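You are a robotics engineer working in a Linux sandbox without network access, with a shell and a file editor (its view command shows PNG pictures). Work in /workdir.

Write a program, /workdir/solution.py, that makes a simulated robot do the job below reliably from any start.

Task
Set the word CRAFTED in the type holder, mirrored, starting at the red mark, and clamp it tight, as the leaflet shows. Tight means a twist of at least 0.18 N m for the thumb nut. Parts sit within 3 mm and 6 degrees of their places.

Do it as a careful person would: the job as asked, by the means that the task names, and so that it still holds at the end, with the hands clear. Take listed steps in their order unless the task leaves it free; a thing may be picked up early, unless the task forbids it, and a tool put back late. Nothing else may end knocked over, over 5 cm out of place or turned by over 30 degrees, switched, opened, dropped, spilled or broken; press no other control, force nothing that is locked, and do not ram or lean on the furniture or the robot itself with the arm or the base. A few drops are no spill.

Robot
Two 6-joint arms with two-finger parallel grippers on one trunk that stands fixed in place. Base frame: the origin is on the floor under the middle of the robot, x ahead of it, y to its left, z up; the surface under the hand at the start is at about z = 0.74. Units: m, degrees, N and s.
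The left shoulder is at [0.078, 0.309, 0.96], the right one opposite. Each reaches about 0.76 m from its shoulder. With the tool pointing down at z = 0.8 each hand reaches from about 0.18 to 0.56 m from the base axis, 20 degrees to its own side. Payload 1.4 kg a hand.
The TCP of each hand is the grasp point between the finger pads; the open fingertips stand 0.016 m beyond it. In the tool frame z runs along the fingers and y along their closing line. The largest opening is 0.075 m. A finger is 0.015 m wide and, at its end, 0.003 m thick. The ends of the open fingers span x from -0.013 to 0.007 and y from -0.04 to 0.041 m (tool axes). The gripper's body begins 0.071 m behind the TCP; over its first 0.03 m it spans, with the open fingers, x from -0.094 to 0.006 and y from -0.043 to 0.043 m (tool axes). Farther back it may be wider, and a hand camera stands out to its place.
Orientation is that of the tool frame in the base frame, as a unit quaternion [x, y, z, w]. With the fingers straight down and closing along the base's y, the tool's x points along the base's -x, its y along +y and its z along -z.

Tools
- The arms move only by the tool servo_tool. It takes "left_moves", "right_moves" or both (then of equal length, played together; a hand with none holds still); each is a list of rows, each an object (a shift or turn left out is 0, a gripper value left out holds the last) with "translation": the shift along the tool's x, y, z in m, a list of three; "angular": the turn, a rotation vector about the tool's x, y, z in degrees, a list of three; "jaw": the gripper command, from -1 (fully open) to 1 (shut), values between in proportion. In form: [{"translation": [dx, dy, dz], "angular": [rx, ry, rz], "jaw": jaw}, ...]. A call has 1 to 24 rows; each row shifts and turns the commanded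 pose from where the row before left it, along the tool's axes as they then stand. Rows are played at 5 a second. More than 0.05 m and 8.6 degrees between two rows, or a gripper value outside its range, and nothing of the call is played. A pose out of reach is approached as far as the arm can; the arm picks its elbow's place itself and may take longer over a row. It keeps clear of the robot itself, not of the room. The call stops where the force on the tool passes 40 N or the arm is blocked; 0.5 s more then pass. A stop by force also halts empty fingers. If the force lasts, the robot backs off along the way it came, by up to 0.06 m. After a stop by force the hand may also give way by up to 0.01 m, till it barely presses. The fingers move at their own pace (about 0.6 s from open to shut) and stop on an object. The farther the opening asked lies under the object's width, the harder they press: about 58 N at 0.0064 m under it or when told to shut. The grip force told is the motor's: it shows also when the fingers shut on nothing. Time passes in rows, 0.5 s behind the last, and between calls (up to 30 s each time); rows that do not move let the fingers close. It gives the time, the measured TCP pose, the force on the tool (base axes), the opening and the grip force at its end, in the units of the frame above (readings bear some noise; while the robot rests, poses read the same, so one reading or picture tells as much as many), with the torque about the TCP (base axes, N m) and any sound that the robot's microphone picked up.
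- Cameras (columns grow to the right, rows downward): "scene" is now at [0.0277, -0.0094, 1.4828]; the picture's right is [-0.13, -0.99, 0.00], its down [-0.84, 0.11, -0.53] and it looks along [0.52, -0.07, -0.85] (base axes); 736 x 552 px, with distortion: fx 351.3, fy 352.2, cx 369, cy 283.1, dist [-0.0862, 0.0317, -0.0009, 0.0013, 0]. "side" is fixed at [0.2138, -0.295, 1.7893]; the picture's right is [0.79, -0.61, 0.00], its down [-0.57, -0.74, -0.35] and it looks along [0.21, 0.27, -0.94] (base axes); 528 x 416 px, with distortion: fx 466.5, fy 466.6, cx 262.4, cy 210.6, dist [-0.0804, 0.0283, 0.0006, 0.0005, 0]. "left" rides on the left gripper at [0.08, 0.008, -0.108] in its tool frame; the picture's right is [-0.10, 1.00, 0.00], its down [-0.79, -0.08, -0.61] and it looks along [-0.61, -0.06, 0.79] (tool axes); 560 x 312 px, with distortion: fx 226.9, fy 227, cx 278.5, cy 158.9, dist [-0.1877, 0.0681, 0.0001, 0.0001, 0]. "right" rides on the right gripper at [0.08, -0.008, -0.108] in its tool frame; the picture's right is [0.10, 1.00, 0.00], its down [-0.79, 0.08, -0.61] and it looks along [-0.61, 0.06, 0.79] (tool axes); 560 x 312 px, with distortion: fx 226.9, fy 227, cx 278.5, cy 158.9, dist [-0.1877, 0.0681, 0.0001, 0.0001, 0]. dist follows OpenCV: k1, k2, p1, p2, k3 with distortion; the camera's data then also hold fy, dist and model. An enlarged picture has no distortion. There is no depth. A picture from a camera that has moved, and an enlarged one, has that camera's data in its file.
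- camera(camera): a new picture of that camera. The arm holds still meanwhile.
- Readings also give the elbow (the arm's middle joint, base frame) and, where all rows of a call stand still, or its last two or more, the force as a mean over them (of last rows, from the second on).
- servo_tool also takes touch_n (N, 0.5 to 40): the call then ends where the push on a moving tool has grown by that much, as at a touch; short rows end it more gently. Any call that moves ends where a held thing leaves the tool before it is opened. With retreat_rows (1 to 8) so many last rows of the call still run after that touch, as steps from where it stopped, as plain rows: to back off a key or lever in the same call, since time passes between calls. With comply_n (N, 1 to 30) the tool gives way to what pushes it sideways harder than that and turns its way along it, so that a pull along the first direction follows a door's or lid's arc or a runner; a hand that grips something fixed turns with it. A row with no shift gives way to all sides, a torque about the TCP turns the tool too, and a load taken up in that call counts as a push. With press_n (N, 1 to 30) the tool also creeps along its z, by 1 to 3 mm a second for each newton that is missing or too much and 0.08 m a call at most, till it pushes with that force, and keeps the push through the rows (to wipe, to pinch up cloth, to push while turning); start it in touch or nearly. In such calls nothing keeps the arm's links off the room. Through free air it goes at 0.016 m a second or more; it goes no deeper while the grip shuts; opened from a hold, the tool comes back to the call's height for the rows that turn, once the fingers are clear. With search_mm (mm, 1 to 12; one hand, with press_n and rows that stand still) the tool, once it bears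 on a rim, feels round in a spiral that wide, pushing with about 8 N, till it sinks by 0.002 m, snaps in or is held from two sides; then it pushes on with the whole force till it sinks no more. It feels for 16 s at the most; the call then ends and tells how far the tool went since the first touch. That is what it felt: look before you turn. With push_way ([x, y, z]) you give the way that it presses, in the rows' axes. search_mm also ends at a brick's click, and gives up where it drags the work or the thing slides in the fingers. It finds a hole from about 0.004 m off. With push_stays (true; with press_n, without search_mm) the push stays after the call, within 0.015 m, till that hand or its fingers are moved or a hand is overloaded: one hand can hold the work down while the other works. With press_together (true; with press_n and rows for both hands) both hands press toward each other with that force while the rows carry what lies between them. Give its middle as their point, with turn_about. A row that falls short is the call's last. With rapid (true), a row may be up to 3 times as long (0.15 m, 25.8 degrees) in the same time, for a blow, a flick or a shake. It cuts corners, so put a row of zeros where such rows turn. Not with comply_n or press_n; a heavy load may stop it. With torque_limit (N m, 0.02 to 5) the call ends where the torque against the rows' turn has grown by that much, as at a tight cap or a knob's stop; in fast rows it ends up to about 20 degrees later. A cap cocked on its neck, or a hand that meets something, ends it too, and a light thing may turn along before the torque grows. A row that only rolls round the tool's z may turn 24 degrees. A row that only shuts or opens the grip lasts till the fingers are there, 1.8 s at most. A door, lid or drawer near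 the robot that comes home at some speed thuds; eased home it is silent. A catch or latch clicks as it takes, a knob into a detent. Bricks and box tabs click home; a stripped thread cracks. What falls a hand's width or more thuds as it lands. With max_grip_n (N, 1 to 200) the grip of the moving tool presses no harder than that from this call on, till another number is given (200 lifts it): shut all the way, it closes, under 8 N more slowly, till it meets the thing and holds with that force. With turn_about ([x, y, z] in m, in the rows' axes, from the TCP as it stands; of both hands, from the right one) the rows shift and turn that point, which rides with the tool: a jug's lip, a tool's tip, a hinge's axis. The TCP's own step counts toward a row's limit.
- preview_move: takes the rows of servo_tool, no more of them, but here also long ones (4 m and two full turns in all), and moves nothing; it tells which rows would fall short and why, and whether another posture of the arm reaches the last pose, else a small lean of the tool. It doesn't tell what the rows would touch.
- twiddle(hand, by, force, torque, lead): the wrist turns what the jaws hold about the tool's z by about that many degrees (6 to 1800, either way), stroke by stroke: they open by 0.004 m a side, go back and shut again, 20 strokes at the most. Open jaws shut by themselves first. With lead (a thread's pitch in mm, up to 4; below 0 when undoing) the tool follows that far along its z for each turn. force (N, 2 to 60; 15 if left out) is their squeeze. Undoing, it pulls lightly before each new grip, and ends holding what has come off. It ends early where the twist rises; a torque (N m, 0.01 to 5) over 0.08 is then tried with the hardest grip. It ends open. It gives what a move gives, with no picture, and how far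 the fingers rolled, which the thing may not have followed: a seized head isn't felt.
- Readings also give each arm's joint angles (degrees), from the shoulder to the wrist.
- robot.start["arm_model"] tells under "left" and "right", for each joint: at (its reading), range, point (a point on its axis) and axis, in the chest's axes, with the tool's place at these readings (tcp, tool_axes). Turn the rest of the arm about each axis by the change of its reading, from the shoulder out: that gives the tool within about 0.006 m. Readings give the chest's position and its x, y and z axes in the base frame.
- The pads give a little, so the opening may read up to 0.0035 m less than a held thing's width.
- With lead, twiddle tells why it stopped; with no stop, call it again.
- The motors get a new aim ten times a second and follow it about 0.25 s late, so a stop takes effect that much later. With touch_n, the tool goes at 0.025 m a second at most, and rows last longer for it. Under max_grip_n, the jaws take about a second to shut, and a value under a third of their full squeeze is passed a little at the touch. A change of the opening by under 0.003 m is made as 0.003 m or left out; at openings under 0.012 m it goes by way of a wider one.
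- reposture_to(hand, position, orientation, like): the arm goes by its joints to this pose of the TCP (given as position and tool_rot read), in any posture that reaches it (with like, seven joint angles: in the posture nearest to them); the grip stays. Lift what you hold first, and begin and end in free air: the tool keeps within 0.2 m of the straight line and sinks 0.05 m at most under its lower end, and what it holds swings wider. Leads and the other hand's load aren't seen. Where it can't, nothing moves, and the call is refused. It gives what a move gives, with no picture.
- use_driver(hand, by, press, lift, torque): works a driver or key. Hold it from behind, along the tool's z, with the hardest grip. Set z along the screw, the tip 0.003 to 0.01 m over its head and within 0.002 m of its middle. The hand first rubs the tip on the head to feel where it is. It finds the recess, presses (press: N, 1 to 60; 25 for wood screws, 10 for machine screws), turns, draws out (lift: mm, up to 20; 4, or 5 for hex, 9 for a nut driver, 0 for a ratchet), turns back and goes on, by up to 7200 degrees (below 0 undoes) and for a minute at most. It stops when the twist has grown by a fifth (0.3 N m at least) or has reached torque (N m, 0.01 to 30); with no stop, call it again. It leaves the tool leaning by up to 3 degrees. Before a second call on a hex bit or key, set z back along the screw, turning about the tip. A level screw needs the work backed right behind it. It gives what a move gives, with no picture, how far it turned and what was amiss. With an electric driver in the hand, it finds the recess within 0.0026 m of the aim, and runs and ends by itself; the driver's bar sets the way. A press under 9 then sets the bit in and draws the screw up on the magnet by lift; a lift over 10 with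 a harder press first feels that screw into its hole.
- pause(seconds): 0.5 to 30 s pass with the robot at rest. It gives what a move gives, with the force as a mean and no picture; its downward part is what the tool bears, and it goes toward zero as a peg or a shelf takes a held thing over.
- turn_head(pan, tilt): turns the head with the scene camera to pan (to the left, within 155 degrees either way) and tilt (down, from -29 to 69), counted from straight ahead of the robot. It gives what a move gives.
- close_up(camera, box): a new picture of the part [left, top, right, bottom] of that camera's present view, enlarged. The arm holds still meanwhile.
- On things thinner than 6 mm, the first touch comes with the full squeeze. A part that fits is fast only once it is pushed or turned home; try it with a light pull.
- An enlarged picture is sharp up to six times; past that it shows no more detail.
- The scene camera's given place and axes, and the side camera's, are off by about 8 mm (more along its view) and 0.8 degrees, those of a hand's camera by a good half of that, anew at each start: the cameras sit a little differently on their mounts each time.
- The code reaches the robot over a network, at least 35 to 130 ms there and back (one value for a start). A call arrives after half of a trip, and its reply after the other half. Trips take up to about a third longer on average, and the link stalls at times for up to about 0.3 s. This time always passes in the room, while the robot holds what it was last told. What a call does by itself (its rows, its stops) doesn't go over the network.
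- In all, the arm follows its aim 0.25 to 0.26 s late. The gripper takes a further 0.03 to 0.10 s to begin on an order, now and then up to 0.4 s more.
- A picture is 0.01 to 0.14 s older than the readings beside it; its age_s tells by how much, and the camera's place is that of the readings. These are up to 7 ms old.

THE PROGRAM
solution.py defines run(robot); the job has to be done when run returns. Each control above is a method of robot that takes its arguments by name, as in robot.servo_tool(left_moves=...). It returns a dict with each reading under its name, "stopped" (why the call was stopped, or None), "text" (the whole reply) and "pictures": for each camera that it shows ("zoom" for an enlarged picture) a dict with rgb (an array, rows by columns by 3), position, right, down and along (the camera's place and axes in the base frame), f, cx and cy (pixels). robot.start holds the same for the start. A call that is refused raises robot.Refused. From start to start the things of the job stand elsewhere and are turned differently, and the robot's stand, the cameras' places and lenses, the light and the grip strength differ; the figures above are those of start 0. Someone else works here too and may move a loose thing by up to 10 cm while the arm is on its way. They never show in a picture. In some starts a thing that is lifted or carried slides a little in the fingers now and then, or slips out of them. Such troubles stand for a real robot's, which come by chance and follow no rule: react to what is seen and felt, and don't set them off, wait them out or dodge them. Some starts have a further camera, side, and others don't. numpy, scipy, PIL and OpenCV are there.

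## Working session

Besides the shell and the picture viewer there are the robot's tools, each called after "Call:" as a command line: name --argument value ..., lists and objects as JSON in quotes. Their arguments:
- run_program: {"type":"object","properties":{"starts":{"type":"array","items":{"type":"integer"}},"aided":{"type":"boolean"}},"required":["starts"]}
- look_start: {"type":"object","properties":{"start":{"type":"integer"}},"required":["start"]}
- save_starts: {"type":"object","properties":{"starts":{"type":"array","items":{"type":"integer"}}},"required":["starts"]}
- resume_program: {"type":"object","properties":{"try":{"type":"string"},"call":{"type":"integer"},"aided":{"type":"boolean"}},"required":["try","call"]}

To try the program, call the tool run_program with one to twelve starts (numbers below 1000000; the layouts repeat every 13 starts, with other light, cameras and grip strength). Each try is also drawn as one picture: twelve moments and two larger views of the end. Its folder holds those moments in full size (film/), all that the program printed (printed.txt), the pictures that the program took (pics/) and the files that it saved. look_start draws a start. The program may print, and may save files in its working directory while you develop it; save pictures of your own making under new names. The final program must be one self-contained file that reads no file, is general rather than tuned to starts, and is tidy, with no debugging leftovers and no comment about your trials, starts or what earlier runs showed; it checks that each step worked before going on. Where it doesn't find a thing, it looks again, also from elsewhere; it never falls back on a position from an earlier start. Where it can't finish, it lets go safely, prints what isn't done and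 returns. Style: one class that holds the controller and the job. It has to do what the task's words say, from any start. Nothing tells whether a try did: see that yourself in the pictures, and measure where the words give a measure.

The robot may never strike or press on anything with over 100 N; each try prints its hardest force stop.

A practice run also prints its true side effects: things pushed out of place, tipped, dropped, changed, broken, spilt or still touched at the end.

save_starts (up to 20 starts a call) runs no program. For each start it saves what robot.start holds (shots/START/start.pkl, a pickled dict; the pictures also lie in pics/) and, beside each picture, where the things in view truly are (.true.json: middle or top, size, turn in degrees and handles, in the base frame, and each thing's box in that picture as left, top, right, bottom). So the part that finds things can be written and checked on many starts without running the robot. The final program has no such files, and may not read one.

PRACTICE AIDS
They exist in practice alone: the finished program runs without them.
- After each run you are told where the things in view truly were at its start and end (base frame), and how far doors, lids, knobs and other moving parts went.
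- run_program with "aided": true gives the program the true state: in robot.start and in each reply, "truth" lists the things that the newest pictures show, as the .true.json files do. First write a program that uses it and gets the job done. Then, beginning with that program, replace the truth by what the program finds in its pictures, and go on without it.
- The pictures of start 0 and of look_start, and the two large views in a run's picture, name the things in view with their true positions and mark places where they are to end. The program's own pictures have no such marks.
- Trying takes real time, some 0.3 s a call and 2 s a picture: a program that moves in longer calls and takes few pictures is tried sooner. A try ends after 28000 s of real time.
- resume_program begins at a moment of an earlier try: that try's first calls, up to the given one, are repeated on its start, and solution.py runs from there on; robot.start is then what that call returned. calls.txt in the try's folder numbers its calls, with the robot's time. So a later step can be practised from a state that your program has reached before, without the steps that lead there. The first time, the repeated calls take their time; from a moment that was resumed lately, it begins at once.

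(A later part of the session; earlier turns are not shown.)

```bash
cd /workdir && cat src/e_job.py
```

```text
# ---------------------------------------------------------------- the job

TRAVEL_HEIGHT = TABLE + 0.052
OVERVIEW = (0.5, 0.0, TABLE)
STAND = block("robot's stand", np.array([(-0.2, -0.42), (-0.2, 0.42), (0.2, 0.42), (0.2, -0.42)]), 0.135)
SWIVELS, TILTS = np.arange(0, 360, 15), np.arange(-40, 56, 5)
AWKWARD = 0.5 * ((TILTS - 15) / 35) ** 2
SPOTS = np.array([(x, y) for x in np.arange(0.29, 0.48, 0.03) for y in np.arange(-0.28, 0.29, 0.04)])
SPARE, NUT_ROOM = 0.005, 0.042
NUT_DOWN = PLATE_TOP + 2.3
TWIST = 0.3
TIGHTENING = (1, -1, 1)
PATIENCE = 10


def spot_efforts(base):
    """How hard it is for an arm to work on the table, by spot, heading and tilt."""
    tools = np.array([[grip_pose((0, 0), yaw, tilt, TABLE + 0.012, TABLE + 0.027) for tilt in TILTS] for yaw in SWIVELS])
    return np.array([strain(ik(base - [*spot, 0], tools)) for spot in SPOTS]) + AWKWARD


def onward(efforts, ends):
    """The cost of going on from each spot and heading, given what each grip (arm, swivel, tilt) costs at its far end."""
    return np.min([(np.roll(efforts, -k, 2) + ends[:, None, None, k]).min((0, 3)) for k in range(len(SWIVELS))], 0) + 1.5


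def setback(reason):
    """A step went wrong in a way that a new look at the table may mend."""
    raise InterruptedError(reason)


class Typesetter:
    """Sets the word in the holder and clamps it: look at the table, do the next thing that is missing, look again."""

    def __init__(self, robot):
        self.robot = robot
        self.reply = robot.start
        self.lenses = robot.start["pictures"]
        self.arms = [self.new_arm(name) for name in ARM_BASES]
        self.head = None
        self.overview = None
        self.holder = self.plate = self.plate_home = None
        self.fixtures, self.boards, self.loose, self.row = [], [], [], []
        self.nuts, self.tight = {}, []
        self.plate_on = False
        self.detours = self.stalls = 0
        self.efforts = np.array([spot_efforts(arm.base) for arm in self.arms])

    # ------------------------------------------------------------ readings and motion

    def new_arm(self, name):
        base = np.add(ARM_BASES[name], [0, 0, self.reply["chest position"][2]])
        T = self.reading(name)
        q = ik(base, T)
        return Record(name=name, base=base, outward=np.sign(base[1]), read=q, slack=np.zeros(6), goal=q, aim=T, way=np.zeros(6), lag=LAG_ON.copy(),
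                      error=np.zeros(15), doubt=ARM_DOUBT.copy(), looked_from=q, eye=inv(T) @ camera_pose(self.lenses[name]),
                      opening=0.075, held=None, hold=None, hold_known=False, refuge=None, parked=False, calibrated=False)

    def reading(self, name):
        return pose(self.reply[name + "_position"], Rotation.from_quat(self.reply[name + "_tool_rot"]).as_matrix())

    def call(self, control, **arguments):
        reply = getattr(self.robot, control)(**arguments)
        if "left_position" in reply:
            self.reply = reply
            for arm in self.arms:
                arm.read = ik(arm.base, self.reading(arm.name))
                arm.opening = reply[arm.name + "_gripper_width"]
        return reply

    def true_pose(self, arm, q):
        """Where the fingers are when the links stand at q, by what the hand's camera has shown so far."""
        return nudged(shifted(fk(arm.base, q + arm.error[:6]), arm.error[6:9]), arm.error[9:])

    def tool(self, arm):
        return self.true_pose(arm, arm.read + arm.slack)

    def joints_for(self, arm, T):
        """The joint readings at which the fingers come to T, at the end of an exact move."""
        return ik(arm.base, shifted(nudged(T, -arm.error[9:]), -arm.error[6:9])) - arm.error[:6] + APPROACH * PLAY

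    def play(self, arm, rows, **options):
        """Send rows to the robot. Gives the reason if the arm stopped early; the command then rests at the measured pose."""
        arm.parked = False
        for first in range(-(-len(rows) % 24), len(rows), 24):
            stopped = self.call("servo_tool", **{arm.name + "_moves": rows[max(first, 0):first + 24]}, **options)["stopped"]
            if stopped:
                arm.goal, arm.aim, arm.way = arm.read, self.reading(arm.name), np.zeros(6)
                return stopped
        return None

    def follow(self, arm, path, jaw=None, **options):
        """Lead the joints along a path, each aimed ahead by its lag."""
        rows = []
        for q in path:
            arm.way = np.where(np.abs(q - arm.goal) > 0.03, np.sign(q - arm.goal), arm.way)
            rows += rows_to(arm, fk(arm.base, q + arm.way * np.where(arm.way == APPROACH, arm.lag, LAG_BACK)))
            arm.slack, arm.goal = np.clip(arm.slack - (q - arm.goal), -PLAY, PLAY), q
        if jaw is not None:
            rows[0]["jaw"] = jaw
        return self.play(arm, rows, **options)

    def relax(self, arm):
        """Take the command back to where the hand is, so that it neither presses nor springs when the jaws open."""
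        arm.goal, arm.way = arm.read, np.zeros(6)
        self.play(arm, rows_to(arm, self.reading(arm.name)))

    def move(self, arm, path, **options):
        stopped = self.follow(arm, path, **options)
        if stopped:
            setback(f"the {arm.name} arm {stopped}")

    def set_jaw(self, arm, opening, **options):
        self.call("servo_tool", **{arm.name + "_moves": [{"jaw": jaw_for(opening)}] * 3}, **options)

    def upwards(self, arm, rise, step=0.012):
        count = int(abs(rise) / step) + 1
        return [lifted(arm.base, arm.goal, rise * (i + 1) / count) for i in range(count)]

    def hand_cloud(self, arm):
        """Points of the hand and of what it holds, in the tool frame."""
        points = list(hand_points(round(arm.opening / MM)))
        if arm.held:
            points.append(apply(arm.hold, arm.held.form.corners))
        return np.concatenate(points)

    def travel(self, arm, q, jaw=None):
        """Go to joints q, or to straight above them, just high enough to pass over everything."""
        cloud = self.hand_cloud(arm)

        def lowest(joints):
            return apply(self.true_pose(arm, joints), cloud)[:, 2].min()

        def route(corners):
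            line = [p for a, b in zip(corners, corners[1:]) for p in between(a, b, int(np.max(np.abs(b - a) / [4, 5, 6, 7, 7, 7.5])) + 1)]
            heights = np.linspace(*np.maximum([lowest(arm.goal), lowest(q)], TRAVEL_HEIGHT), len(line) + 1)[1:]
            return [lifted(arm.base, p, height - lowest(p)) for p, height in zip(line, heights)]

        def room(path):
            return clearance(np.array([apply(self.true_pose(arm, p), cloud) for p in path]), self.fixtures + [STAND]).min()

        def drawn_in(joints):
            return joints + 0.5 * (np.r_[joints[0], 15, 95, 55, joints[4:]] - joints)

        path = route([arm.goal, q])
        if room(path) < 0.015:
            path = max(path, route([arm.goal, drawn_in(arm.goal), drawn_in(q), q]), key=room)
        rise = TRAVEL_HEIGHT - lowest(arm.goal)
        self.move(arm, (self.upwards(arm, rise) if rise > 0.002 else []) + path, jaw=jaw)

    def settle(self, arm, q, tolerance=None, tries=4):
        """Come down on joints q from just above; with a tolerance (m), again and again until the readings agree."""
        for _ in range(tries):
            height = fk(arm.base, arm.goal)[2, 3] - fk(arm.base, q)[2, 3]
            path = self.upwards(arm, 0.036 - height) if height < 0.03 else []
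            top, middle = lifted(arm.base, q, max(height, 0.036)) - APPROACH * BACK_OFF, lifted(arm.base, q, 0.021)
            self.move(arm, path + [top - APPROACH * 0.2, top] + between(top, middle, 5) + between(middle, q, 5))
            arm.lag = np.clip(arm.lag + 0.4 * APPROACH * (q - arm.read), LAG_ON - 1.2, LAG_ON + 1.2)
            miss = gap(fk(arm.base, q), fk(arm.base, arm.read))
            if tolerance is None or np.linalg.norm(miss[:3] * [1, 1, 0.5]) < tolerance:
                return

    def park(self, arm):
        if not arm.parked:
            self.travel(arm, np.array([40 * arm.outward, -5, 105, 73, 0, 0]))
            arm.parked = True

    # ------------------------------------------------------------ pictures

    def zoom(self, camera, eye, point, times):
        """A view of a camera at pose eye, enlarged around a point."""
        lens = self.lenses[camera]
        local = apply(inv(eye), point)
        xy = local[:2] / max(local[2], 0.02)
        xy /= max(1.0, np.linalg.norm(xy) / 1.3)
        r2 = xy @ xy
        pixel = np.array([lens["cx"], lens["cy"]]) + lens["f"] * xy * (1 + lens["dist"][0] * r2 + lens["dist"][1] * r2 * r2)
        size = np.array(lens["rgb"].shape[1::-1])
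        half = size / times / 2
        pixel = np.clip(pixel, half, size - half)
        return view_of(self.call("close_up", camera=camera, box=np.r_[pixel - half, pixel + half].tolist())["pictures"]["zoom"], eye)

    def obstacles(self, without=None):
        items = [self.holder, self.plate, *self.row, *self.nuts.values(), *self.loose, *self.fixtures]
        items = [item for item in items if item and not (item.name == "unknown" and self.on_holder(item))]
        return [item for item in items if item is not without and all(item is not arm.held for arm in self.arms)]

    def mounted(self):
        """What sits in its place in the holder."""
        return [*self.row, *[self.plate] * self.plate_on, *self.nuts.values()]

    def assembly(self):
        """The shape of the holder with its row and its plate."""
        parts = [self.holder, *self.row, *[self.plate] * self.plate_on]
        return joined([(item.form, inv(self.holder.T) @ item.T) for item in parts])

    def covers(self, arm, item):
        """What may hide parts of a thing from the hand's camera."""
        tool = self.tool(arm)
        skipped = self.fixtures + [*self.row, *[self.plate] * self.plate_on] * (item is self.holder)
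        parts = [(other.form, other.T) for other in self.obstacles(item) if other not in skipped and apart(other.T, item.T) < 0.2]
        if arm.held and arm.held is not item:
            parts.append((arm.held.form, tool @ arm.hold))
        return parts + [(finger_shape(round(arm.opening / MM, 1)), tool)]

    def calibrate_eye(self, arm):
        """Find where the hand's camera really sits, from its view of the fingertips."""
        self.travel(arm, ik(arm.base, pose([0.36, 0.2 * arm.outward, TABLE + 0.13], hand_turn(0, -5))))
        sights = []
        for opening in (0.016, 0.04, 0.075):
            self.set_jaw(arm, opening + 0.001)
            view = self.zoom(arm.name, arm.eye, [0, 0, 0.003], 3.2)
            sights.append((view, [(finger_shape(round(arm.opening / MM, 1)), pose())]))
        view, ((form, _),) = sights[-1]
        starts = [best_shift(view, form, pose(arm.eye[:3, 2] * depth * MM), (), 0.014)[1] for depth in range(-15, 16, 5)]
        fits = [refine(sights, T, pose(), spread_of(0.01, 0.2), reaches=(10, 8, 6, 6, 4, 4, 3, 2, 2)) for T in starts]
        best = max(fits, key=lambda result: result.support)
        if best.support < 0.4:
            setback(f"the {arm.name} camera doesn't show the fingertips clearly")
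        arm.eye = inv(best.T) @ arm.eye

    def error_map(self, arm, item):
        """How a thing's seen pose shifts with each part of the arm's error."""
        lever = np.eye(6)
        lever[:3, 3:] = np.cross(item.T[:3, 3] - self.tool(arm)[:3, 3], np.eye(3))
        return lever @ np.hstack([jacobian(arm.base, arm.read + arm.error[:6]), np.eye(6)[:, :3], np.eye(6)])

    def glance(self, arm, point, times):
        """A new view of the hand's camera. What was known of the arm's error fades with the way it has come since the last."""
        keep = np.exp(-np.linalg.norm(arm.read - arm.looked_from) / 40)
        fade = np.diag([1] * 9 + [keep] * 6)
        arm.error, arm.looked_from = fade @ arm.error, arm.read
        fresh = block_diag(np.eye(6) * 0.1 ** 2, np.eye(3) * 1e-7, (1 - keep ** 2) * LOCAL_DOUBT + spread_of(0.0008, 0.15))
        arm.doubt = fade @ arm.doubt @ fade + fresh
        return self.zoom(arm.name, self.tool(arm) @ arm.eye, point, times)

    def look(self, arm, item, reach, view):
        """Find a thing in a view of the hand's camera, and share what differs between the thing's pose and the arm's error."""
        view.T = self.tool(arm) @ arm.eye
        H = self.error_map(arm, item)
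        spread = item.doubt + H @ arm.doubt @ H.T
        form = self.assembly() if item is self.holder else item.form
        found = locate(view, form, item.T, 4 * spread, self.covers(arm, item), reach)
        if found.support < 0.42 or found.count < 40:
            return False
        seen = inv(view.T) @ found.T
        along = np.r_[unit(item.T[:3, 3] - view.T[:3, 3]), 0, 0, 0]
        noise = found.spread + spread_of(0.0001, 0.1) + np.outer(along, along) * 0.0005 ** 2
        miss = gap(item.T, found.T)
        own = item.doubt
        if miss @ np.linalg.solve(spread + noise, miss) > 40:
            own = own + spread_of([0.02, 0.02, 0.004], [3, 3, 20])
        weight = np.linalg.inv(own + H @ arm.doubt @ H.T + noise)
        before = item.T
        for _ in range(3):
            miss = gap(item.T, self.tool(arm) @ arm.eye @ seen)
            arm.error = arm.error - arm.doubt @ H.T @ weight @ miss
            item.T = nudged(item.T, own @ weight @ miss)
        for part in self.mounted() * (item is self.holder):
            part.T = item.T @ inv(before) @ part.T
        arm.doubt = arm.doubt - arm.doubt @ H.T @ weight @ H @ arm.doubt
        return True

    def look_at_held(self, arm, view):
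        """Measure how the held thing sits in the fingers. Once that is known, its distance is kept unless it has clearly slid."""
        tool, item = self.tool(arm), arm.held
        view.T, item.T = tool @ arm.eye, tool @ arm.hold
        axes, covers = block_diag(tool[:3, :3], tool[:3, :3]), self.covers(arm, item)
        free = axes @ spread_of([0.002, 0.0007, 0.002], [1.5, 5, 1.5]) @ axes.T
        found = locate(view, item.form, item.T, free, covers, 0.006, axis=tool[:3, 1])
        if arm.hold_known:
            along = np.r_[unit(item.T[:3, 3] - view.T[:3, 3]), 0, 0, 0]
            same = fit(view, item.form, item.T, spread_of(0.0002, 0.3) - np.outer(along, along) * 0.000199 ** 2, covers, reaches=(3, 2, 2))
            found = found if found.support > same.support + 0.12 else same
        if found.support < 0.3:
            return False
        arm.hold, arm.hold_known = inv(tool) @ found.T, True
        return True

    def calibrate_arm(self, arm):
        """Learn the arm's joint offsets from the holder, seen from two postures."""
        towards = self.holder.T[:3, 3] - arm.base
        distance = min(np.linalg.norm(towards[:2]) - 0.06, 0.47)
        place = arm.base * [1, 1, 0] + turn("z", heading(towards)) @ [distance, 0, TABLE + 0.13]
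        seen = 0
        for swivel, tilt in ((0, 18), (-35, 25), (30, 12), (0, 30)):
            self.travel(arm, self.joints_for(arm, pose(place, hand_turn(heading(towards) + swivel * arm.outward, tilt))))
            seen += self.look(arm, self.holder, 0.02 if seen else 0.05, self.glance(arm, middle_of(self.holder), 1.4))
            if seen == 2:
                return
        if not seen:
            setback(f"the {arm.name} camera doesn't find the holder")

    def calibrate(self, arm):
        if not arm.calibrated:
            self.calibrate_eye(arm)
            self.calibrate_arm(arm)
            self.park(arm)
            arm.calibrated = True
```

```bash
cd /workdir && cat src/f_survey.py src/g_plan.py
```

```text
    # ------------------------------------------------------------ the survey of the table

    def head_view(self, point, times):
        return self.zoom("scene", self.head, point, times)

    def survey(self):
        """Park the arms and bring the list of things up to date; loose things that look unchanged are not examined again."""
        for arm in self.arms:
            self.park(arm)
        if self.holder is None:
            self.call("turn_head", pan=(0, 15, -15)[self.stalls % 3], tilt=56)
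            self.head, self.overview = camera_pose(self.call("camera", camera="scene")["pictures"]["scene"]), None
        view = self.head_view(OVERVIEW, 1.3)
        sight = sight_of(view, lambda point: self.head_view(point, 5.8))
        changed, self.overview = differences(self.overview, view), view
        self.loose = [item for item in self.loose if not (changed & silhouette(view, item, 2)).any()]
        close = self.find_holder(sight)
        self.find_fixtures(sight)
        if self.plate is None or self.on_holder(self.plate) or (changed & silhouette(view, self.plate, 4)).any():
            self.find_plate(sight)
        if self.plate is None and len(self.row) == len(ROW):
            self.read_plate(close)
        if len(self.row) < len(ROW) or self.plate and not self.on_holder(self.plate):
            self.read_row(close)
        self.read_studs(close)
        self.find_loose(sight)

    def find_fixtures(self, sight):
        """The leaflet, the duster and the boards."""
        view, seen, free = sight.view, sight.materials, sight.table & ~silhouette(sight.view, self.holder, 2)
        self.fixtures, self.boards = [], []
        solid = morph(morph((seen.grey | seen.red) & free & (seen.light > -0.15), cv2.MORPH_CLOSE, 15), cv2.MORPH_OPEN, 17)
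        for pixels in blobs(solid, 3000):
            points = on_plane(view, pixels, TABLE)[:, :2]
            right, left = (points[np.argmin(points @ [1, s])] for s in (1, -1))
            along = unit(left - right)
            back = np.array([along[1], -along[0]])
            right, left = (right + along * extreme + back * ((points - right) @ back).min()
                           for extreme in (-0.008, (left - right) @ along + 0.008))
            self.fixtures.append(block("leaflet", [right, left, left + 0.2 * back, right + 0.2 * back], 0.25, 0.1 * back))
            free &= ~silhouette(view, self.fixtures[-1], 1)
        for pixels in blobs(morph(morph(seen.brass & free, cv2.MORPH_CLOSE, 3), cv2.MORPH_OPEN, 9), 1500):
            cloth = filled(view, pixels, 4) & ~seen.green
            outline = cv2.convexHull(on_plane(view, np.argwhere(cloth)[:, ::-1], TABLE)[:, :2].astype(np.float32))[:, 0]
            self.fixtures.append(block("duster", outline.astype(float), 0.034))
            free &= ~morph(cloth, cv2.MORPH_DILATE, 5)
        for pixels in blobs(morph(morph(seen.wood & free, cv2.MORPH_OPEN, 3), cv2.MORPH_CLOSE, 5), 2000):
            self.boards.append(block("board", oblong(view, pixels, TABLE + BOARD / 2).corners, BOARD))
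        self.fixtures += self.boards

    def ground(self, place):
        """The height of the table, the board or the holder at a place."""
        supports = [self.holder, *self.boards, *[self.plate] * self.plate_on]
        return max(TABLE, *(1 - cast(item.form, item.T, [place[0], place[1], 1], -UP[None])[0][0] for item in supports))

    def footing(self, view, point, height):
        """Where a thing rests if a spot at this height over its foot is seen in line with a point."""
        for level in TABLE + np.array([SLOT_FLOOR * MM, PLATE_TOP * MM, HOLDER_TOP * MM, BOARD, 0]):
            place = on_plane(view, project(view, point), level + height) - height * UP
            if abs(self.ground(place) - level) < 0.002:
                break
        return place

    def on_holder(self, item, margin=0.01):
        x, y, _ = np.abs(apply(inv(self.holder.T), middle_of(item)))
        return x < HOLDER_END * MM + margin and y < 0.03 + margin

    def find_holder(self, sight):
        """Find the holder by its shape and its red mark. Gives a close view of it, whose pose is put right by it."""
        form, mark = holder_shape(), [0.053, -0.028, 0]
        marks = [on_plane(sight.view, pixels.mean(0), TABLE + 0.015) for pixels in blobs(sight.materials.red & sight.table, 20)]
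        guesses = [flat([*bar.middle, TABLE], bar.yaw + half) for bar in dark_bars(sight) for half in (0, 180)]
        guesses = [T for T in guesses if any(apart(apply(T, mark), point) < 0.025 for point in marks)]
        if self.holder:
            still = any(apart(apply(self.holder.T, mark), point) < 0.012 for point in marks)
            guesses.insert(0 if still else len(guesses), self.holder.T)
        for T in guesses:
            view = self.head_view(apply(T, [0, 0, 0.015]), 5.5)
            covers = [(item.form, T @ inv(self.holder.T) @ item.T) for item in self.mounted()] if self.holder else ()
            found = locate(view, form, T, spread_of([0.015, 0.015, 0.0003 if self.holder else 0.015], [0.3, 0.3, 3]), covers, 0.02)
            if found.support > 0.35:
                break
        else:
            self.holder, self.plate, self.plate_on, self.row, self.nuts = None, None, False, [], {}
            setback("the holder is not to be seen")
        level = flat([*found.T[:2, 3], TABLE], yaw_of(found.T))
        view.T = level @ inv(found.T) @ view.T
        if self.holder is None:
            self.head = sight.view.T = view.T
        for part in self.mounted():
            part.T = level @ inv(self.holder.T) @ part.T
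        self.holder = thing("holder", form, level, doubt=spread_of([0.0015, 0.0015, 0.0005], [0.15, 0.15, 0.8]))
        sight.close_views.append(view)
        return view

    def find_plate(self, sight):
        """Find the plate on its rails or elsewhere on the table."""
        form, self.plate, self.plate_on = plate_shape(), None, False
        for bar in dark_bars(sight):
            if apart(bar.middle, self.holder.T) > 0.04 and not self.plate:
                ground = self.ground(bar.middle)
                T = flat([*bar.middle, ground + RAILS * (ground > TABLE)], wrap(bar.yaw + 90, 180) - 90)
                view = sight.closer(T[:3, 3])
                sight.close_views.append(view)
                found = locate(view, form, T, spread_of([0.01, 0.01, 0.0001], [0.1, 0.1, 3]), (), 0.015)
                if found.support > 0.45:
                    self.plate = thing("plate", form, found.T, doubt=spread_of([0.002, 0.002, 0.003], [2, 2, 1]))
                    self.plate_home = found.T

    def read_plate(self, close):
        """Find the plate seated on the holder or lying askew on it."""
        form, seat, covers = plate_shape(), self.holder.T @ pose([0, 0, PLATE_SEAT * MM]), [(item.form, item.T) for item in self.row]
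        seated = fit(close, form, seat, spread_of(0.0003, 0.2), covers, reaches=(3, 2, 2))
        askew = [locate(close, form, nudged(seat, [0, 0, 0.016, 0, 0, np.radians(angle)]), spread_of([0.02, 0.02, 0.002], [3, 3, 4]), (), 0.04)
                 for angle in range(-12, 13, 6) if seated.support < 0.5]
        best = max([seated, *askew], key=lambda found: found.support + 0.1 * (found is seated))
        if best.support > 0.3:
            self.plate_on = best is seated
            self.plate = thing("plate", form, seat if self.plate_on else best.T, doubt=spread_of([0.004, 0.004, 0.006], [5, 3, 1]))

    def read_row(self, view):
        """The pieces that stand in their places in the slot. A new one counts only if it is pushed well up to the others."""
        holder, known, self.row = self.holder.T, len(self.row), []
        for name in ROW:
            form, T = piece_shape(name), holder @ packed(name)
            if name in GLYPHS:
                match = read_face(view, apply(T, [-0.001, 0, 0]), T[2, 3] + 0.03, 0.004, name)
                if match.name != name or match.score < 0.55 or abs(wrap(match.yaw - yaw_of(holder))) > 15:
                    break
                T = flat([*match.place, T[2, 3]], yaw_of(holder))
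            covers = [(self.holder.form, holder), (plate_shape(), holder @ pose([0, 0, PLATE_SEAT * MM]))]
            covers += [(item.form, item.T) for item in self.row[-1:]]
            found = fit(view, form, T, spread_of([0.003, 0.003, 0.0001], [0.3, 0.3, 3]), covers, 0.003 * (name == SPACER))
            x, y, _ = apply(inv(holder @ packed(name)), found.T[:3, 3])
            play = 0.003 if len(self.row) < known or name == SPACER else min(0.001 + 0.0004 * self.stalls, 0.0026)
            self.note2("row", name, round(found.support, 2), round(x * 1e3, 1), round(y * 1e3, 1))
            if found.support < 0.35 or abs(y) > 0.0013 or abs(x) > play:
                break
            self.row.append(thing(name, form, holder @ packed(name) @ pose([x, 0, 0])))

    def read_studs(self, view):
        """The nuts that sit on the studs."""
        self.nuts = {}
        for side in (1, -1) * self.plate_on:
            fits = [fit(view, nut_shape(), self.holder.T @ pose([side * STUD_AT * MM, 0, z * MM]), spread_of([0.0002, 0.0002, 0.002], 0.3))
                    for z in (PLATE_TOP, PLATE_TOP + 3, THREAD_START)]
            found = max(fits, key=lambda result: result.support)
            self.note2("stud", side, round(found.support, 2), round((found.T[2, 3] - TABLE) * 1e3, 1))
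            if found.support > 0.45 and found.T[2, 3] < TABLE + (THREAD_START + 2) * MM:
                self.nuts[side] = thing("nut", nut_shape(), found.T, doubt=spread_of([0.0002, 0.0002, 0.002], 0.5))

    def unexplained(self, sight):
        """The part of a view where a loose thing may yet be found."""
        view, seen = sight.view, sight.materials
        holder = silhouette(view, self.holder, 2)
        free = sight.table & (~holder | seen.brass | (seen.light > np.median(np.r_[seen.light[holder], 0]) + 0.5))
        for item in [*self.row, *self.nuts.values(), *self.loose, *self.fixtures[:-len(self.boards) or None]]:
            free &= ~silhouette(view, item, 2)
        if self.plate and not self.plate_on:
            free &= ~silhouette(view, self.plate, 2) | morph(seen.brass, cv2.MORPH_OPEN, 4)
        for x in (-STUD_AT, STUD_AT):
            free &= ~filled(view, project(view, apply(self.holder.T, np.array(box(x - 3, x + 3, -3, 3, HOLDER_TOP, STUD_TOP)) * MM)), 2)
        for arm in self.arms:
            fingers, body = (apply(self.tool(arm), points) for points in hand_points(round(arm.opening / MM)))
            for points in np.split(fingers, 2) + [body] * arm.parked:
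                free &= ~filled(view, project(view, points), 6)
        return free

    def find_loose(self, sight):
        """Name the small brass and grey things that aren't known yet."""
        view, seen, free = sight.view, sight.materials, self.unexplained(sight)
        for mask, least, examine in ((seen.brass, 1.1e-4, self.examine_brass), (seen.grey, 0.5e-4, self.examine_grey)):
            for _ in range(25):
                left = blobs(morph(mask & free, cv2.MORPH_OPEN, 2))
                if not left:
                    break
                centre = on_plane(view, left[0].mean(0), TABLE + 0.018)
                if len(left[0]) * (np.linalg.norm(centre - view.T[:3, 3]) / view.f) ** 2 < least:
                    break
                item = examine(close_view(sight, centre), centre, on_plane(view, left[0], TABLE + 0.018))
                if item and silhouette(view, item, 2)[tuple(left[0].astype(int).T[::-1])].mean() > 0.15:
                    item.sure = item.stance == "upright" and item.support > 0.55 and not self.on_holder(item, 0.03)
                    free &= ~silhouette(view, item, 2)
                else:
                    outline = oblong(view, left[0], TABLE + 0.015).corners
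                    item = block("unknown", outline + 0.002 * unit(outline - outline.mean(0) + 1e-4), 0.03)
                    free &= ~filled(view, left[0], 1)
                self.loose.append(item)

    def examine_brass(self, view, centre, points):
        """The letter that stands near centre, or else how a brass piece lies there."""
        level = TABLE + 0.033
        match = read_face(view, read_face(view, centre, level, min(np.abs(points - centre).max(), 0.03)).place, level, 0.008)
        if match.score > 0.52:
            form, foot = piece_shape(match.name), self.footing(view, [*match.place, level], 0.03)
            found = fit(view, form, flat(foot, match.yaw), spread_of([0.002, 0.002, 0.0002], [0.3, 0.3, 5]))
            if match.score + found.support > 1.22:
                return thing(match.name, form, found.T, support=max(match.score, found.support))
        return self.best_guess(view, centre, [("brass", piece_shape("brass"), stance) for stance in (*LYING, "head")], 0.4)

    def examine_grey(self, view, centre, points):
        nut = self.best_guess(view, centre, kinds_of("nut")[:1], 0.35)
        if nut and nut.support > 0.55:
            return nut
        return self.best_guess(view, centre, kinds_of(SPACER)[:3], nut.support + 0.1 if nut else 0.4) or nut

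    def best_guess(self, view, centre, kinds, least, reach=0.008, spread=spread_of([0.003, 0.003, 0.0002], [0.5, 0.5, 8])):
        """Try each kind (name, shape, stance) at all yaws near a point; the best fit, if its support is enough."""
        guesses = []
        for name, form, stance in kinds:
            height = np.ptp(form.corners @ STANCES[stance][2])
            foot = self.footing(view, centre, 0.7 * height)
            for yaw in range(0, 1 if (name, stance) == ("nut", "upright") else 360, 15):
                score, T = best_shift(view, form, resting(form, STANCES[stance], foot, yaw), (), reach)
                T = resting(form, STANCES[stance], self.footing(view, middle_of(thing(name, form, T)), height / 2), yaw)
                guesses.append((score, thing(name, form, T, stance)))
        best = None
        for _, item in sorted(guesses, key=lambda guess: -guess[0])[:10]:
            found = fit(view, item.form, item.T, spread, reaches=(5, 4, 3, 2, 2) if reach < 0.01 else (10, 8, 6, 5, 4, 3, 2, 2))
            if found.support > least:
                best, least, item.T, item.support = item, found.support, found.T, found.support
        return best

    def inspect(self, item, name):
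        """Look at a doubtful thing from close by, to tell whether it is the one named and how it rests."""
        centre = middle_of(item)
        tools = np.array([pose(centre + 0.035 * UP, hand_turn(yaw, tilt)) for yaw in SWIVELS for tilt in (0, 10, 20, 30, 40, 50)])
        tools[:, :3, 3] += 0.02 * tools[:, :3, 0] - 0.02 * tools[:, :3, 2]
        costs = np.array([self.reach_cost(arm, tools) for arm in self.arms]) + self.tightness(tools, 0.075, None)
        costs += np.abs(tools[:, 2, 0]) + np.cos(np.arange(len(tools)) * (1 + self.stalls)) * 0.2 * self.stalls
        a, k = np.unravel_index(costs.argmin(), costs.shape)
        found = None
        if np.isfinite(costs[a, k]):
            self.travel(self.arms[a], self.joints_for(self.arms[a], tools[k]), jaw=-1)
            view = self.glance(self.arms[a], centre, 2.2)
            found = self.best_guess(view, centre, kinds_of(name), 0.45, 0.016, spread_of([0.006, 0.006, 0.005], [12, 12, 10]))
        if found is None:
            item.name, item.tried = "unknown", item.tried + [name]
            return
        if name in GLYPHS and found.stance == "upright":
            face = apply(found.T, [0, 0, 0.03])
            match = read_face(view, face, face[2], 0.004)
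            found = thing(match.name, piece_shape(match.name), found.T @ flat((0, 0, 0), 90 * round((match.yaw - yaw_of(found.T)) / 90)))
        found.sure, found.doubt = True, spread_of([0.0015, 0.0015, 0.0015], 3)
        self.loose = [other for other in self.loose if other is not item] + [found]

    def look_around(self):
        """Look over the table with the hands' cameras, for what the head doesn't show."""
        for arm in self.arms:
            for swing in (-35, -5, 25):
                self.travel(arm, np.array([swing * arm.outward, 20, 75, 55, 0, 0]), jaw=-1)
                ahead = self.tool(arm) @ arm.eye @ [0, 0, 0.2, 1]
                sight = sight_of(self.glance(arm, ahead[:3], 1.2), lambda point: self.glance(arm, point, 2.5))
                if self.plate is None:
                    self.find_plate(sight)
                self.find_loose(sight)
            self.park(arm)

    def find(self, name, near):
        """The loose thing of this name that is nearest to a place; doubtful things are inspected until one is sure."""
        for looked_around in (False, True):
            alike = [name] + ["brass"] * (name in GLYPHS) + ["unknown"] + [SPACER, "nut"] * (name not in GLYPHS and looked_around)
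            while candidates := [item for item in self.loose if item.name in alike and name not in item.tried]:
                item = min(candidates, key=lambda c: alike.index(c.name) + apart(middle_of(c), near) - self.on_holder(c) / 2)
                if item.sure and item.name in alike[:1] + ["brass"]:
                    return item
                if item.sure:
                    item.tried = item.tried + [name]
                else:
                    self.inspect(item, name)
            if not looked_around:
                self.look_around()
        self.overview = None
        return setback(f"the {name} is not to be seen")

    # ------------------------------------------------------------ planning

    def tightness(self, tools, opening, item, grace=0.0):
        """A cost for each of some tool poses that grows as the hand nears other things, and is infinite where it would touch them."""
        fingers, body = (tools[:, None, :3, 3] + points @ tools[:, :3, :3].transpose(0, 2, 1) for points in hand_points(round(opening / MM)))
        others = self.obstacles(item) + [STAND]
        room = np.minimum(clearance(fingers, others), np.minimum(clearance(body, others), body[..., 2].min(1) - TABLE) - 0.005)
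        return np.where(room < 0.001 - grace, np.inf, 2 * np.maximum(1 - room / 0.008, 0) ** 2)

    def reach_cost(self, arm, tools):
        nominal = tools.copy()
        nominal[..., :3, 3] -= arm.error[6:9]
        return strain(ik(arm.base, nominal) - arm.error[:6])

    def grip_costs(self, item, swivels, spare, without):
        """What it costs each arm to have its hand on a thing, by swivel and tilt."""
        costs = np.full((len(self.arms), len(SWIVELS), len(TILTS)), np.inf)
        for k in np.flatnonzero(np.isin(SWIVELS, swivels)):
            tools = np.array([grip_on(item, SWIVELS[k], tilt) for tilt in TILTS])
            costs[:, k] = [self.reach_cost(arm, tools) + AWKWARD for arm in self.arms]
            able = np.isfinite(costs[:, k]).any(0)
            costs[:, k, able] += self.tightness(tools[able], width_across(item, tools[0])[1] + 2 * spare, without)
        return costs

    def crowding(self, item):
        """How little room there is around each spot."""
        others = self.obstacles(item)
        near, far = (clearance(np.array([ring(*spot, TABLE + 0.003, radius, 12) for spot in SPOTS]), others) for radius in (0.02, 0.065))
        return np.where(near < 0.02, np.inf, 1 - far / 0.03)

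    def plan(self, item, goal, wanted):
        """The next move that brings a thing towards its goal: straight there, or first to a free spot, turned or set upright."""
        swivels = SWIVELS if item.name == "nut" else (0, 180)
        turns = swivels if item.name in ("nut", "plate", SPACER) else (0,)
        ends = self.grip_costs(thing(item.name, item.form, goal), swivels, 0.0, item)
        twins = np.array([np.roll(ends, -int(angle / 15), 1) for angle in turns])
        picks = self.grip_costs(item, (0, 180) if item.name == "plate" else SWIVELS, SPARE, item)
        if item.name != "nut":
            picks += (np.abs(wrap(SWIVELS, 90)) > 0)[:, None] * (2 + np.abs(wrap(SWIVELS, 90)) / 15)[:, None]
        direct = picks + twins
        twin, a, k, j = np.unravel_index(direct.argmin(), direct.shape)
        limit = direct.min() if wanted and (lean_of(item.T) < 8 or item.name == "plate") else np.inf
        detour = None if item.name == "plate" else self.plan_detour(item, picks, twins.min(0), limit - 2 * self.detours)
        if detour or not np.isfinite(limit):
            return detour
        item.T = item.T @ flat((0, 0, 0), -turns[twin])
        return Record(arm=self.arms[a], grip=inv(item.T) @ grip_on(item, (SWIVELS[k] + turns[twin]) % 360, TILTS[j]), spot=None)

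    def plan_detour(self, item, picks, ends, limit):
        """The best move to a free spot, if it and what must follow cost less than limit."""
        efforts = self.efforts + self.crowding(item)[:, None, None]
        then = onward(efforts, ends)
        options = [(picks, TILTS, then)]
        if item.stance != "upright":
            then = np.minimum(then, then.min() + 4)
            then = np.roll(then + np.roll(then, 12, 1), 6 * (item.stance == "front"), 1) / 2
            swing, allowed = (98, 20) if item.stance == "front" else (90, 12)
            options, rightings = [], np.full_like(picks, np.inf)
            for k, sign in ((0, 1), (12, -1)):
                tilts = np.clip(np.round((TILTS + sign * swing) / 5).astype(int) * 5, -35, 45)
                lean = np.abs(TILTS + sign * swing - tilts)
                extra = np.full(picks.shape[1:], np.inf)
                extra[k] = np.where(lean > allowed, np.inf, 1.5 * (lean / allowed) ** 2)
                options.append((picks + extra, tilts, then))
                rest = (efforts + then[..., None]).min((1, 2))[:, np.searchsorted(TILTS, tilts)]
                rightings = np.minimum(rightings, extra + rest[:, None])
            options.append((picks, TILTS, onward(efforts, rightings)))
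        best = None
        for takes, tilts, then in options:
            a, k, j = np.nonzero(np.isfinite(takes))
            yaw = (k[:, None] + np.arange(len(SWIVELS))) % len(SWIVELS)
            total = takes[a, k, j][:, None, None] + efforts[a[:, None], :, yaw, np.searchsorted(TILTS, tilts[j])[:, None]] + then.T
            for index in np.argsort(total, None)[:1500]:
                n, y, spot = np.unravel_index(index, total.shape)
                if total[n, y, spot] >= limit:
                    break
                grip = inv(item.T) @ grip_on(item, SWIVELS[k[n]], TILTS[j[n]])
                tool = set_down_pose(item.form, inv(grip), SPOTS[spot], SWIVELS[yaw[n, y]], tilts[j[n]])
                cost = total[n, y, spot] + self.tightness(tool[None], width_across(item, item.T @ grip)[1] + 2 * SPARE, item)[0]
                if cost < limit:
                    best, limit = Record(arm=self.arms[a[n]], grip=grip, spot=tool, cost=cost), cost
        return best

    def refuge(self, arm, item):
        """Where the thing just taken can be put down if its move fails: back where it was, unless that is on the holder."""
        if not self.on_holder(item):
            return item.T
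        if item.name == "plate":
            return self.plate_home @ flat((0, 0, 0), 180 * (self.plate_home[:3, 0] @ item.T[:3, 0] < 0))
        tilt = np.abs(TILTS - np.degrees(np.arcsin(-self.tool(arm)[2, 0]))).argmin()
        efforts = self.efforts[list(ARM_BASES).index(arm.name), :, :, tilt] + self.crowding(item)[:, None]
        spot, yaw = np.unravel_index(efforts.argmin(), efforts.shape)
        return set_down_pose(item.form, arm.hold, SPOTS[spot], SWIVELS[yaw], TILTS[tilt]) @ arm.hold

    def plan_strokes(self, nut):
        """The arm, tilt and headings of the widest stroke that turns a nut on its stud."""
        best = None
        for arm in self.arms:
            yaws = heading(nut.T[:3, 3] - arm.base) + np.arange(90, -91, -5)
            for tilt in range(10, 41, 5):
                tools = np.array([self.stroke_pose(nut, yaw, tilt) for yaw in yaws])
                cost = self.reach_cost(arm, tools) + 0.5 * self.tightness(tools, NUT_ROOM, nut)
                for run in np.split(np.arange(len(yaws)), np.flatnonzero(np.diff(cost < 1.5)) + 1):
                    merit = len(run) - 0.2 * abs(tilt - 15) - 4 * cost[run].mean()
                    if len(run) > 8 and cost[run[0]] < 1.5 and (best is None or merit > best.merit):
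                        best = Record(arm=arm, nut=nut, tilt=tilt, first=yaws[run[0]], last=yaws[run[-1]], merit=merit)
        return best

    def stroke_pose(self, nut, yaw, tilt):
        return grip_pose(nut.T[:3, 3], yaw, tilt, nut.T[2, 3] + 0.004, nut.T[2, 3] + NUT_HEIGHT * MM)
```

```bash
cd /workdir && cat src/h_hands.py
```

```text
    # ------------------------------------------------------------ taking and putting

    def check_face(self, item, view):
        """Make sure from close by that a standing letter is the one it was taken for, and turned as it seemed."""
        if item.name in GLYPHS and item.stance == "upright":
            face = apply(item.T, [0, 0, 0.03])
            match = read_face(view, face, face[2], 0.002, item.name)
            self.note("face", item.name, match.name, match.score, wrap(match.yaw - yaw_of(item.T)))
            if match.score > 0.55 and (match.name != item.name or abs(wrap(match.yaw - yaw_of(item.T))) > 45):
                setback(f"the {item.name} reads as something else from close by")

    def take(self, arm, item, grip):
        """Pick a thing up; grip is the tool's pose in the thing's frame."""
        least, most = width_across(item, item.T @ grip)
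        item.sure = False
        self.travel(arm, self.joints_for(arm, item.T @ grip), jaw=jaw_for(most + 2 * SPARE))
        view = self.glance(arm, middle_of(item), 1.5 if item.name == "plate" else 2.4)
        if not self.look(arm, item, 0.018, view):
            setback(f"the {item.name} isn't where it was")
        self.check_face(item, view)
        for _ in range(4):
            self.settle(arm, self.joints_for(arm, item.T @ grip))
            if not self.look(arm, item, 0.005, self.glance(arm, middle_of(item), 1.5 if item.name == "plate" else 3.5)):
                setback(f"the {item.name} isn't between the fingers")
            miss = gap(item.T @ grip, self.tool(arm))[:3]
            if abs(miss[2]) < 0.0013 and np.linalg.norm(miss) < 0.002:
                break
        self.set_jaw(arm, 0, max_grip_n=40)
        if not least - 0.004 < arm.opening < most + 0.001:
            setback(f"the grip on the {item.name} is wrong")
        arm.held, arm.hold, arm.hold_known = item, hold_on(item, self.tool(arm)), False
        self.loose = [other for other in self.loose if other is not item]
        self.relax(arm)
        self.move(arm, self.upwards(arm, 0.02, 0.005))
        if arm.opening < least - 0.004:
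            setback(f"the {item.name} slipped out")

    def lower(self, arm, depth):
        """Go down by depth and a little more; gives how much of the depth is left, below 0 if nothing bears the hand."""
        start = fk(arm.base, arm.read)[2, 3]
        self.move(arm, self.upwards(arm, -depth - 0.008, 0.003))
        return depth - (start - fk(arm.base, arm.read)[2, 3])

    def let_go(self, arm):
        self.relax(arm)
        self.set_jaw(arm, min(arm.opening + 2 * SPARE, 0.075))
        arm.held = None
        self.move(arm, self.upwards(arm, 0.03, 0.006))

    def feasible(self, arm, tool):
        """Whether the hand can bring what it holds to this pose of the tool."""
        return np.isfinite(self.reach_cost(arm, tool[None]) + self.tightness(tool[None], arm.opening, arm.held, 0.002))[0]

    def set_down(self, arm, rest):
        """Put the held thing down at about this pose. If it has slid in the fingers, the hand turns to make up for it where it can."""
        tool = rest @ inv(arm.hold)
        self.travel(arm, self.joints_for(arm, tool))
        if self.look_at_held(arm, self.glance(arm, self.tool(arm)[:3, 3], 1.3 if arm.held.name == "plate" else 3)):
            tool = rest @ inv(arm.hold) if self.feasible(arm, rest @ inv(arm.hold)) else tool
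        feet = [apply(T, arm.held.form.corners)[:, 2].min() for T in (rest, tool @ arm.hold)]
        self.settle(arm, lifted(arm.base, self.joints_for(arm, tool), 0.008 + feet[0] - feet[1]))
        if self.lower(arm, 0.008) < -0.005:
            self.lower(arm, 0.0)
        self.let_go(arm)

    # ------------------------------------------------------------ setting things in the holder

    def offset(self, arm, place):
        """The held thing's pose as seen from its place in the holder."""
        return inv(self.holder.T @ place) @ self.tool(arm) @ arm.hold

    def sight_place(self, arm):
        """Measure the holder and the held thing in one picture."""
        view = self.glance(arm, (self.tool(arm) @ arm.hold)[:3, 3], 1.3 if arm.held.name == "plate" else 2.0)
        if not self.look_at_held(arm, view):
            setback(f"the {arm.held.name} isn't in the fingers as it should be")
        if not self.look(arm, self.holder, 0.008, view):
            setback("the holder isn't where it was")

    def line_up(self, arm, place, height, tolerance):
        """Hold the thing at a height over its place in the holder, within a tolerance along and across the slot."""
        marks = np.array([(-STUD_AT, 0, 0), (STUD_AT, 0, 0)]) * MM * (arm.held.name == "plate")
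        for attempt in range(8):
            if not self.feasible(arm, self.holder.T @ place @ inv(arm.hold)):
                setback(f"the {arm.held.name} can't be set the way it is held")
            self.settle(arm, self.joints_for(arm, shifted(self.holder.T @ place, height * UP) @ inv(arm.hold)), 0.8 * min(tolerance))
            self.sight_place(arm)
            offset = self.offset(arm, place)
            self.note("line_up", arm.held.name, gap(pose(), offset))
            if np.all(np.abs(apply(offset, marks) - marks)[:, :2] < np.multiply(tolerance, 1 + 0.12 * attempt)) and lean_of(offset) < 3 + attempt / 2:
                return
        setback(f"the {arm.held.name} doesn't line up")

    def slide(self, arm, by):
        """Lead the held piece along the slot towards the red mark."""
        self.relax(arm)
        tool = self.tool(arm)
        start = self.joints_for(arm, tool) - arm.read
        steps = between(np.zeros(3), self.holder.T[:3, 0] * by - 0.001 * UP, int(by / 0.002) + 1)
        self.move(arm, [self.joints_for(arm, shifted(tool, step)) - start for step in steps])

    def set_piece(self, arm, place):
        """Lower the held piece into the slot beside the last one and slide it up to that."""
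        name = arm.held.name
        for _ in range(4):
            if name == SPACER:
                self.line_up(arm, place, 0.033, (0.001, 0.0015))
            self.line_up(arm, place, 0.015, (0.001 if name == SPACER else 0.003, 0.0009))
            left = self.lower(arm, self.offset(arm, place)[2, 3])
            self.note("lowered", left)
            if left < 0.004:
                self.slide(arm, packed(name)[0, 3] - place[0, 3] + 0.008)
                return self.let_go(arm)
            self.relax(arm)
        setback(f"the {name} doesn't go into the slot")

    def set_plate(self, arm, place):
        """Lower the held plate over the row and the studs until the fingertips rest on the holder."""
        self.line_up(arm, place, 0.0195, (0.002, 0.002))
        for _ in range(6):
            self.line_up(arm, place, 0.0145, (0.0008, 0.0008))
            left = self.lower(arm, self.offset(arm, place)[2, 3])
            self.sight_place(arm)
            offset = self.offset(arm, place)
            self.note("lowered", left, gap(pose(), offset))
            if left < 0.004 and lean_of(offset) < 3:
                return self.let_go(arm)
            self.relax(arm)
        setback("the plate doesn't go over the studs")

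    def set_nut(self, arm, place):
        """Put the held nut on its stud. Where it lands on the stud's top, that known height corrects its seen distance."""
        for _ in range(8):
            self.line_up(arm, place, 0.0075, (0.0008, 0.0008))
            self.lower(arm, self.offset(arm, place)[2, 3] - 0.002)
            self.sight_place(arm)
            seen = self.offset(arm, place)[:3, 3]
            ray = self.offset(arm, place)[:3, :3] @ (inv(arm.hold) @ arm.eye)[:3, 3]
            height = seen[2] - ray[2] * (seen[:2] @ ray[:2]) / (ray[:2] @ ray[:2])
            self.note("nut lowered", (seen * 1e3).round(1), height)
            if height < 0.0016 and np.linalg.norm(seen[:2]) < 0.0025:
                return self.let_go(arm)
            step = ray / ray[2] * np.clip((STUD_TOP - THREAD_START) * MM - seen[2], -0.002, 0.002)
            arm.hold = arm.hold @ pose(step @ self.offset(arm, place)[:3, :3])
            self.relax(arm)
        setback("the nut doesn't go on its stud")

    def entry(self, name):
        """Where in the holder a piece is lowered: some way from the last one, as far as there is room."""
        edge = apply(inv(self.holder.T), self.row[-1].T[:3, 3])[0] / MM - WIDTHS[self.row[-1].name] / 2 if self.row else SLOT_END
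        return pose(np.array([max(edge - 6 - WIDTHS[name] / 2, (edge - SLOT_END) / 2), 0, SLOT_FLOOR]) * MM)

    def advance(self, item, place, finish):
        """Make one move with a thing: to its place in the holder, where finish sets it, or else to a free spot."""
        move = self.plan(item, self.holder.T @ place, finish is not None)
        if move is None:
            item.sure = False
            setback(f"no hand can get at the {item.name}")
        arm = move.arm
        self.note("advance", item.name, item.stance, arm.name, "direct" if move.spot is None else move.spot[:2, 3].round(2), self.joints_for(arm, item.T @ move.grip).round().tolist())
        self.take(arm, item, move.grip)
        arm.refuge = self.refuge(arm, item)
        if move.spot is not None:
            self.set_down(arm, move.spot @ inv(move.grip))
            self.detours += 1
            return
        self.travel(arm, self.joints_for(arm, self.holder.T @ place @ inv(arm.hold)))
        if item.name != "plate":
            self.look_at_held(arm, self.glance(arm, self.tool(arm)[:3, 3], 3.5))
        self.sight_place(arm)
        finish(arm, place)

    # ------------------------------------------------------------ tightening

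    def sweep(self, plan, start, end, sink=0.0):
        """Joints that turn the fingers round the nut from one heading to another, sinking meanwhile."""
        steps = between(np.array([start, 0]), np.array([end, sink]), int(abs(end - start) / 7.6) + 1)
        return [self.joints_for(plan.arm, shifted(self.stroke_pose(plan.nut, yaw, plan.tilt), -depth * UP)) for yaw, depth in steps]

    def sight_nut(self, plan, reach):
        """Measure the holder and the nut on its stud; gives the nut's height in the holder (mm)."""
        view = self.glance(plan.arm, plan.nut.T[:3, 3], 2.0)
        if not (self.look(plan.arm, self.holder, reach, view) and self.look(plan.arm, plan.nut, 0.004, view)):
            setback("the nut isn't on its stud")
        return (inv(self.holder.T) @ plan.nut.T)[2, 3] / MM

    def wind_back(self, plan):
        """Bring the open fingers round the nut to the beginning of a stroke; gives the nut's height."""
        arm = plan.arm
        self.move(arm, self.sweep(plan, heading(-self.tool(arm)[:3, 0]), plan.first))
        height = self.sight_nut(plan, 0.005)
        for _ in range(3):
            start, = self.sweep(plan, plan.first, plan.first)
            if np.linalg.norm(gap(fk(arm.base, start), fk(arm.base, arm.read))[:3]) < 0.003:
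                break
            self.settle(arm, start)
            height = self.sight_nut(plan, 0.005)
        return height

    def grip_nut(self, arm, force):
        self.set_jaw(arm, 0, max_grip_n=force)
        if not 0.021 < arm.opening < 0.029:
            setback("the grip on the nut is wrong")

    def run_down(self, plan):
        """Spin the nut down in quick strokes under a light grip, until it is near the plate or sinks no more."""
        heights, stroke = [self.wind_back(plan)], (plan.first - plan.last) / 360
        while heights[-1] > NUT_DOWN and (len(heights) < 6 or heights[-6] - heights[-1] > 2 * stroke):
            self.grip_nut(plan.arm, 25)
            self.move(plan.arm, self.sweep(plan, plan.first, plan.last, 0.002))
            self.set_jaw(plan.arm, NUT_ROOM)
            heights.append(self.wind_back(plan))
        self.note("heights", np.round(heights, 1).tolist())

    def feel_stroke(self, plan):
        """One stroke in small steps under the full grip. Gives the greatest twist beyond the joints' friction."""
        arm, yaw, twists = plan.arm, plan.first - 12, [0.0]
        self.move(arm, self.sweep(plan, plan.first, yaw))
        friction = np.clip(self.reply[arm.name + "_torque"][2], 0.06, 0.2)
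        self.grip_nut(arm, 200)
        while yaw > plan.last and twists[-1] < TWIST and sum(twist > 0.1 for twist in twists) < 16:
            step = 8 if twists[-1] < 0.08 else 3
            self.move(arm, self.sweep(plan, yaw, yaw - step))
            yaw -= step
            twists.append(self.reply[arm.name + "_torque"][2] - friction)
        self.note("twists", friction, np.round(twists[1:], 2).tolist())
        self.relax(arm)
        self.set_jaw(arm, NUT_ROOM)
        return max(twists)

    def screw_down(self, side):
        """Turn a nut down its stud until it is tight on the plate."""
        plan = self.plan_strokes(self.nuts[side]) or setback("no hand can turn the nut")
        arm = plan.arm
        self.travel(arm, self.sweep(plan, plan.first, plan.first)[0], jaw=jaw_for(NUT_ROOM))
        self.sight_nut(plan, 0.018)
        self.settle(arm, self.sweep(plan, plan.first, plan.first)[0])
        self.run_down(plan)
        for _ in range(int(1100 / (plan.first - plan.last))):
            twist = self.feel_stroke(plan)
            height = self.wind_back(plan)
            self.note("stroke", twist, height)
            if twist > 0.8 * TWIST:
                if height > NUT_DOWN + 0.7:
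                    setback("the nut binds before it is down")
                return self.tight.append(side)
        setback("the nut doesn't get tight")

    # ------------------------------------------------------------ the order of the work

    def missing(self):
        """The steps that aren't done yet, in their order."""
        steps = [f"set the {name}" for name in ROW[len(self.row):]] + ["put the plate on"] * (not self.plate_on)
        return steps + ["put a nut on"] * (2 - len(self.nuts)) + ["tighten a nut"] * (len(TIGHTENING) - len(self.tight))

    def next_step(self):
        """Make the next move of the job. What lies on the holder and doesn't belong there yet is cleared away first."""
        if len(self.nuts) == 2:
            return self.screw_down(TIGHTENING[len(self.tight)])
        self.tight = []
        if len(self.row) < len(ROW):
            place, finish = self.entry(ROW[len(self.row)]), self.set_piece
            item = self.find(ROW[len(self.row)], self.holder.T)
        elif not self.plate_on:
            place, finish = pose([0, 0, (PLATE_SEAT + 3) * MM]), self.set_plate
            item = self.plate or self.look_around() or self.plate or setback("the plate is not to be seen")
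        else:
            place, finish = pose([(-1 if 1 in self.nuts else 1) * STUD_AT * MM, 0, THREAD_START * MM]), self.set_nut
            item = self.find("nut", self.holder.T @ place)
        for other in self.loose:
            if other is not item and other.name != "unknown" and other.support > 0.5 and self.on_holder(other, 0):
                return self.advance(other, place, None)
        return self.advance(item, place, finish)

    def free_hands(self):
        """Put down what a hand still holds, and open fingers that are shut on something."""
        for arm in self.arms:
            if arm.held and arm.opening > 0.006 and arm.refuge is not None:
                rest, arm.refuge = arm.refuge, None
                self.relax(arm)
                self.set_down(arm, rest)
            elif arm.held or self.reply[arm.name + "_gripper_force"] > 5:
                self.let_go(arm)

    def work(self):
        fewest = len(self.missing())
        while self.stalls < PATIENCE:
            detours = self.detours
            try:
                self.free_hands()
                self.survey()
                self.note("survey", len(self.missing()), [(item.name, item.stance[0], round(item.support, 2)) for item in self.loose if item.stance != "upright" or not item.sure])
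                if not self.missing():
                    return
                if len(self.missing()) < fewest:
                    fewest, self.stalls, self.detours, detours = len(self.missing()), 0, 0, 0
                for arm in self.arms:
                    self.calibrate(arm)
                self.next_step()
            except (InterruptedError, self.robot.Refused) as trouble:
                print(f"Looking again, as {trouble}.")
            self.stalls += self.detours == detours or self.detours > 4
        self.give_up()

    def give_up(self):
        """Leave the hands empty and clear, and tell what isn't done."""
        for _ in range(4):
            with suppress(InterruptedError, self.robot.Refused):
                self.free_hands()
                for arm in self.arms:
                    self.park(arm)
        print("Not done:", ", ".join(self.missing()) or "the last look at the work")
```

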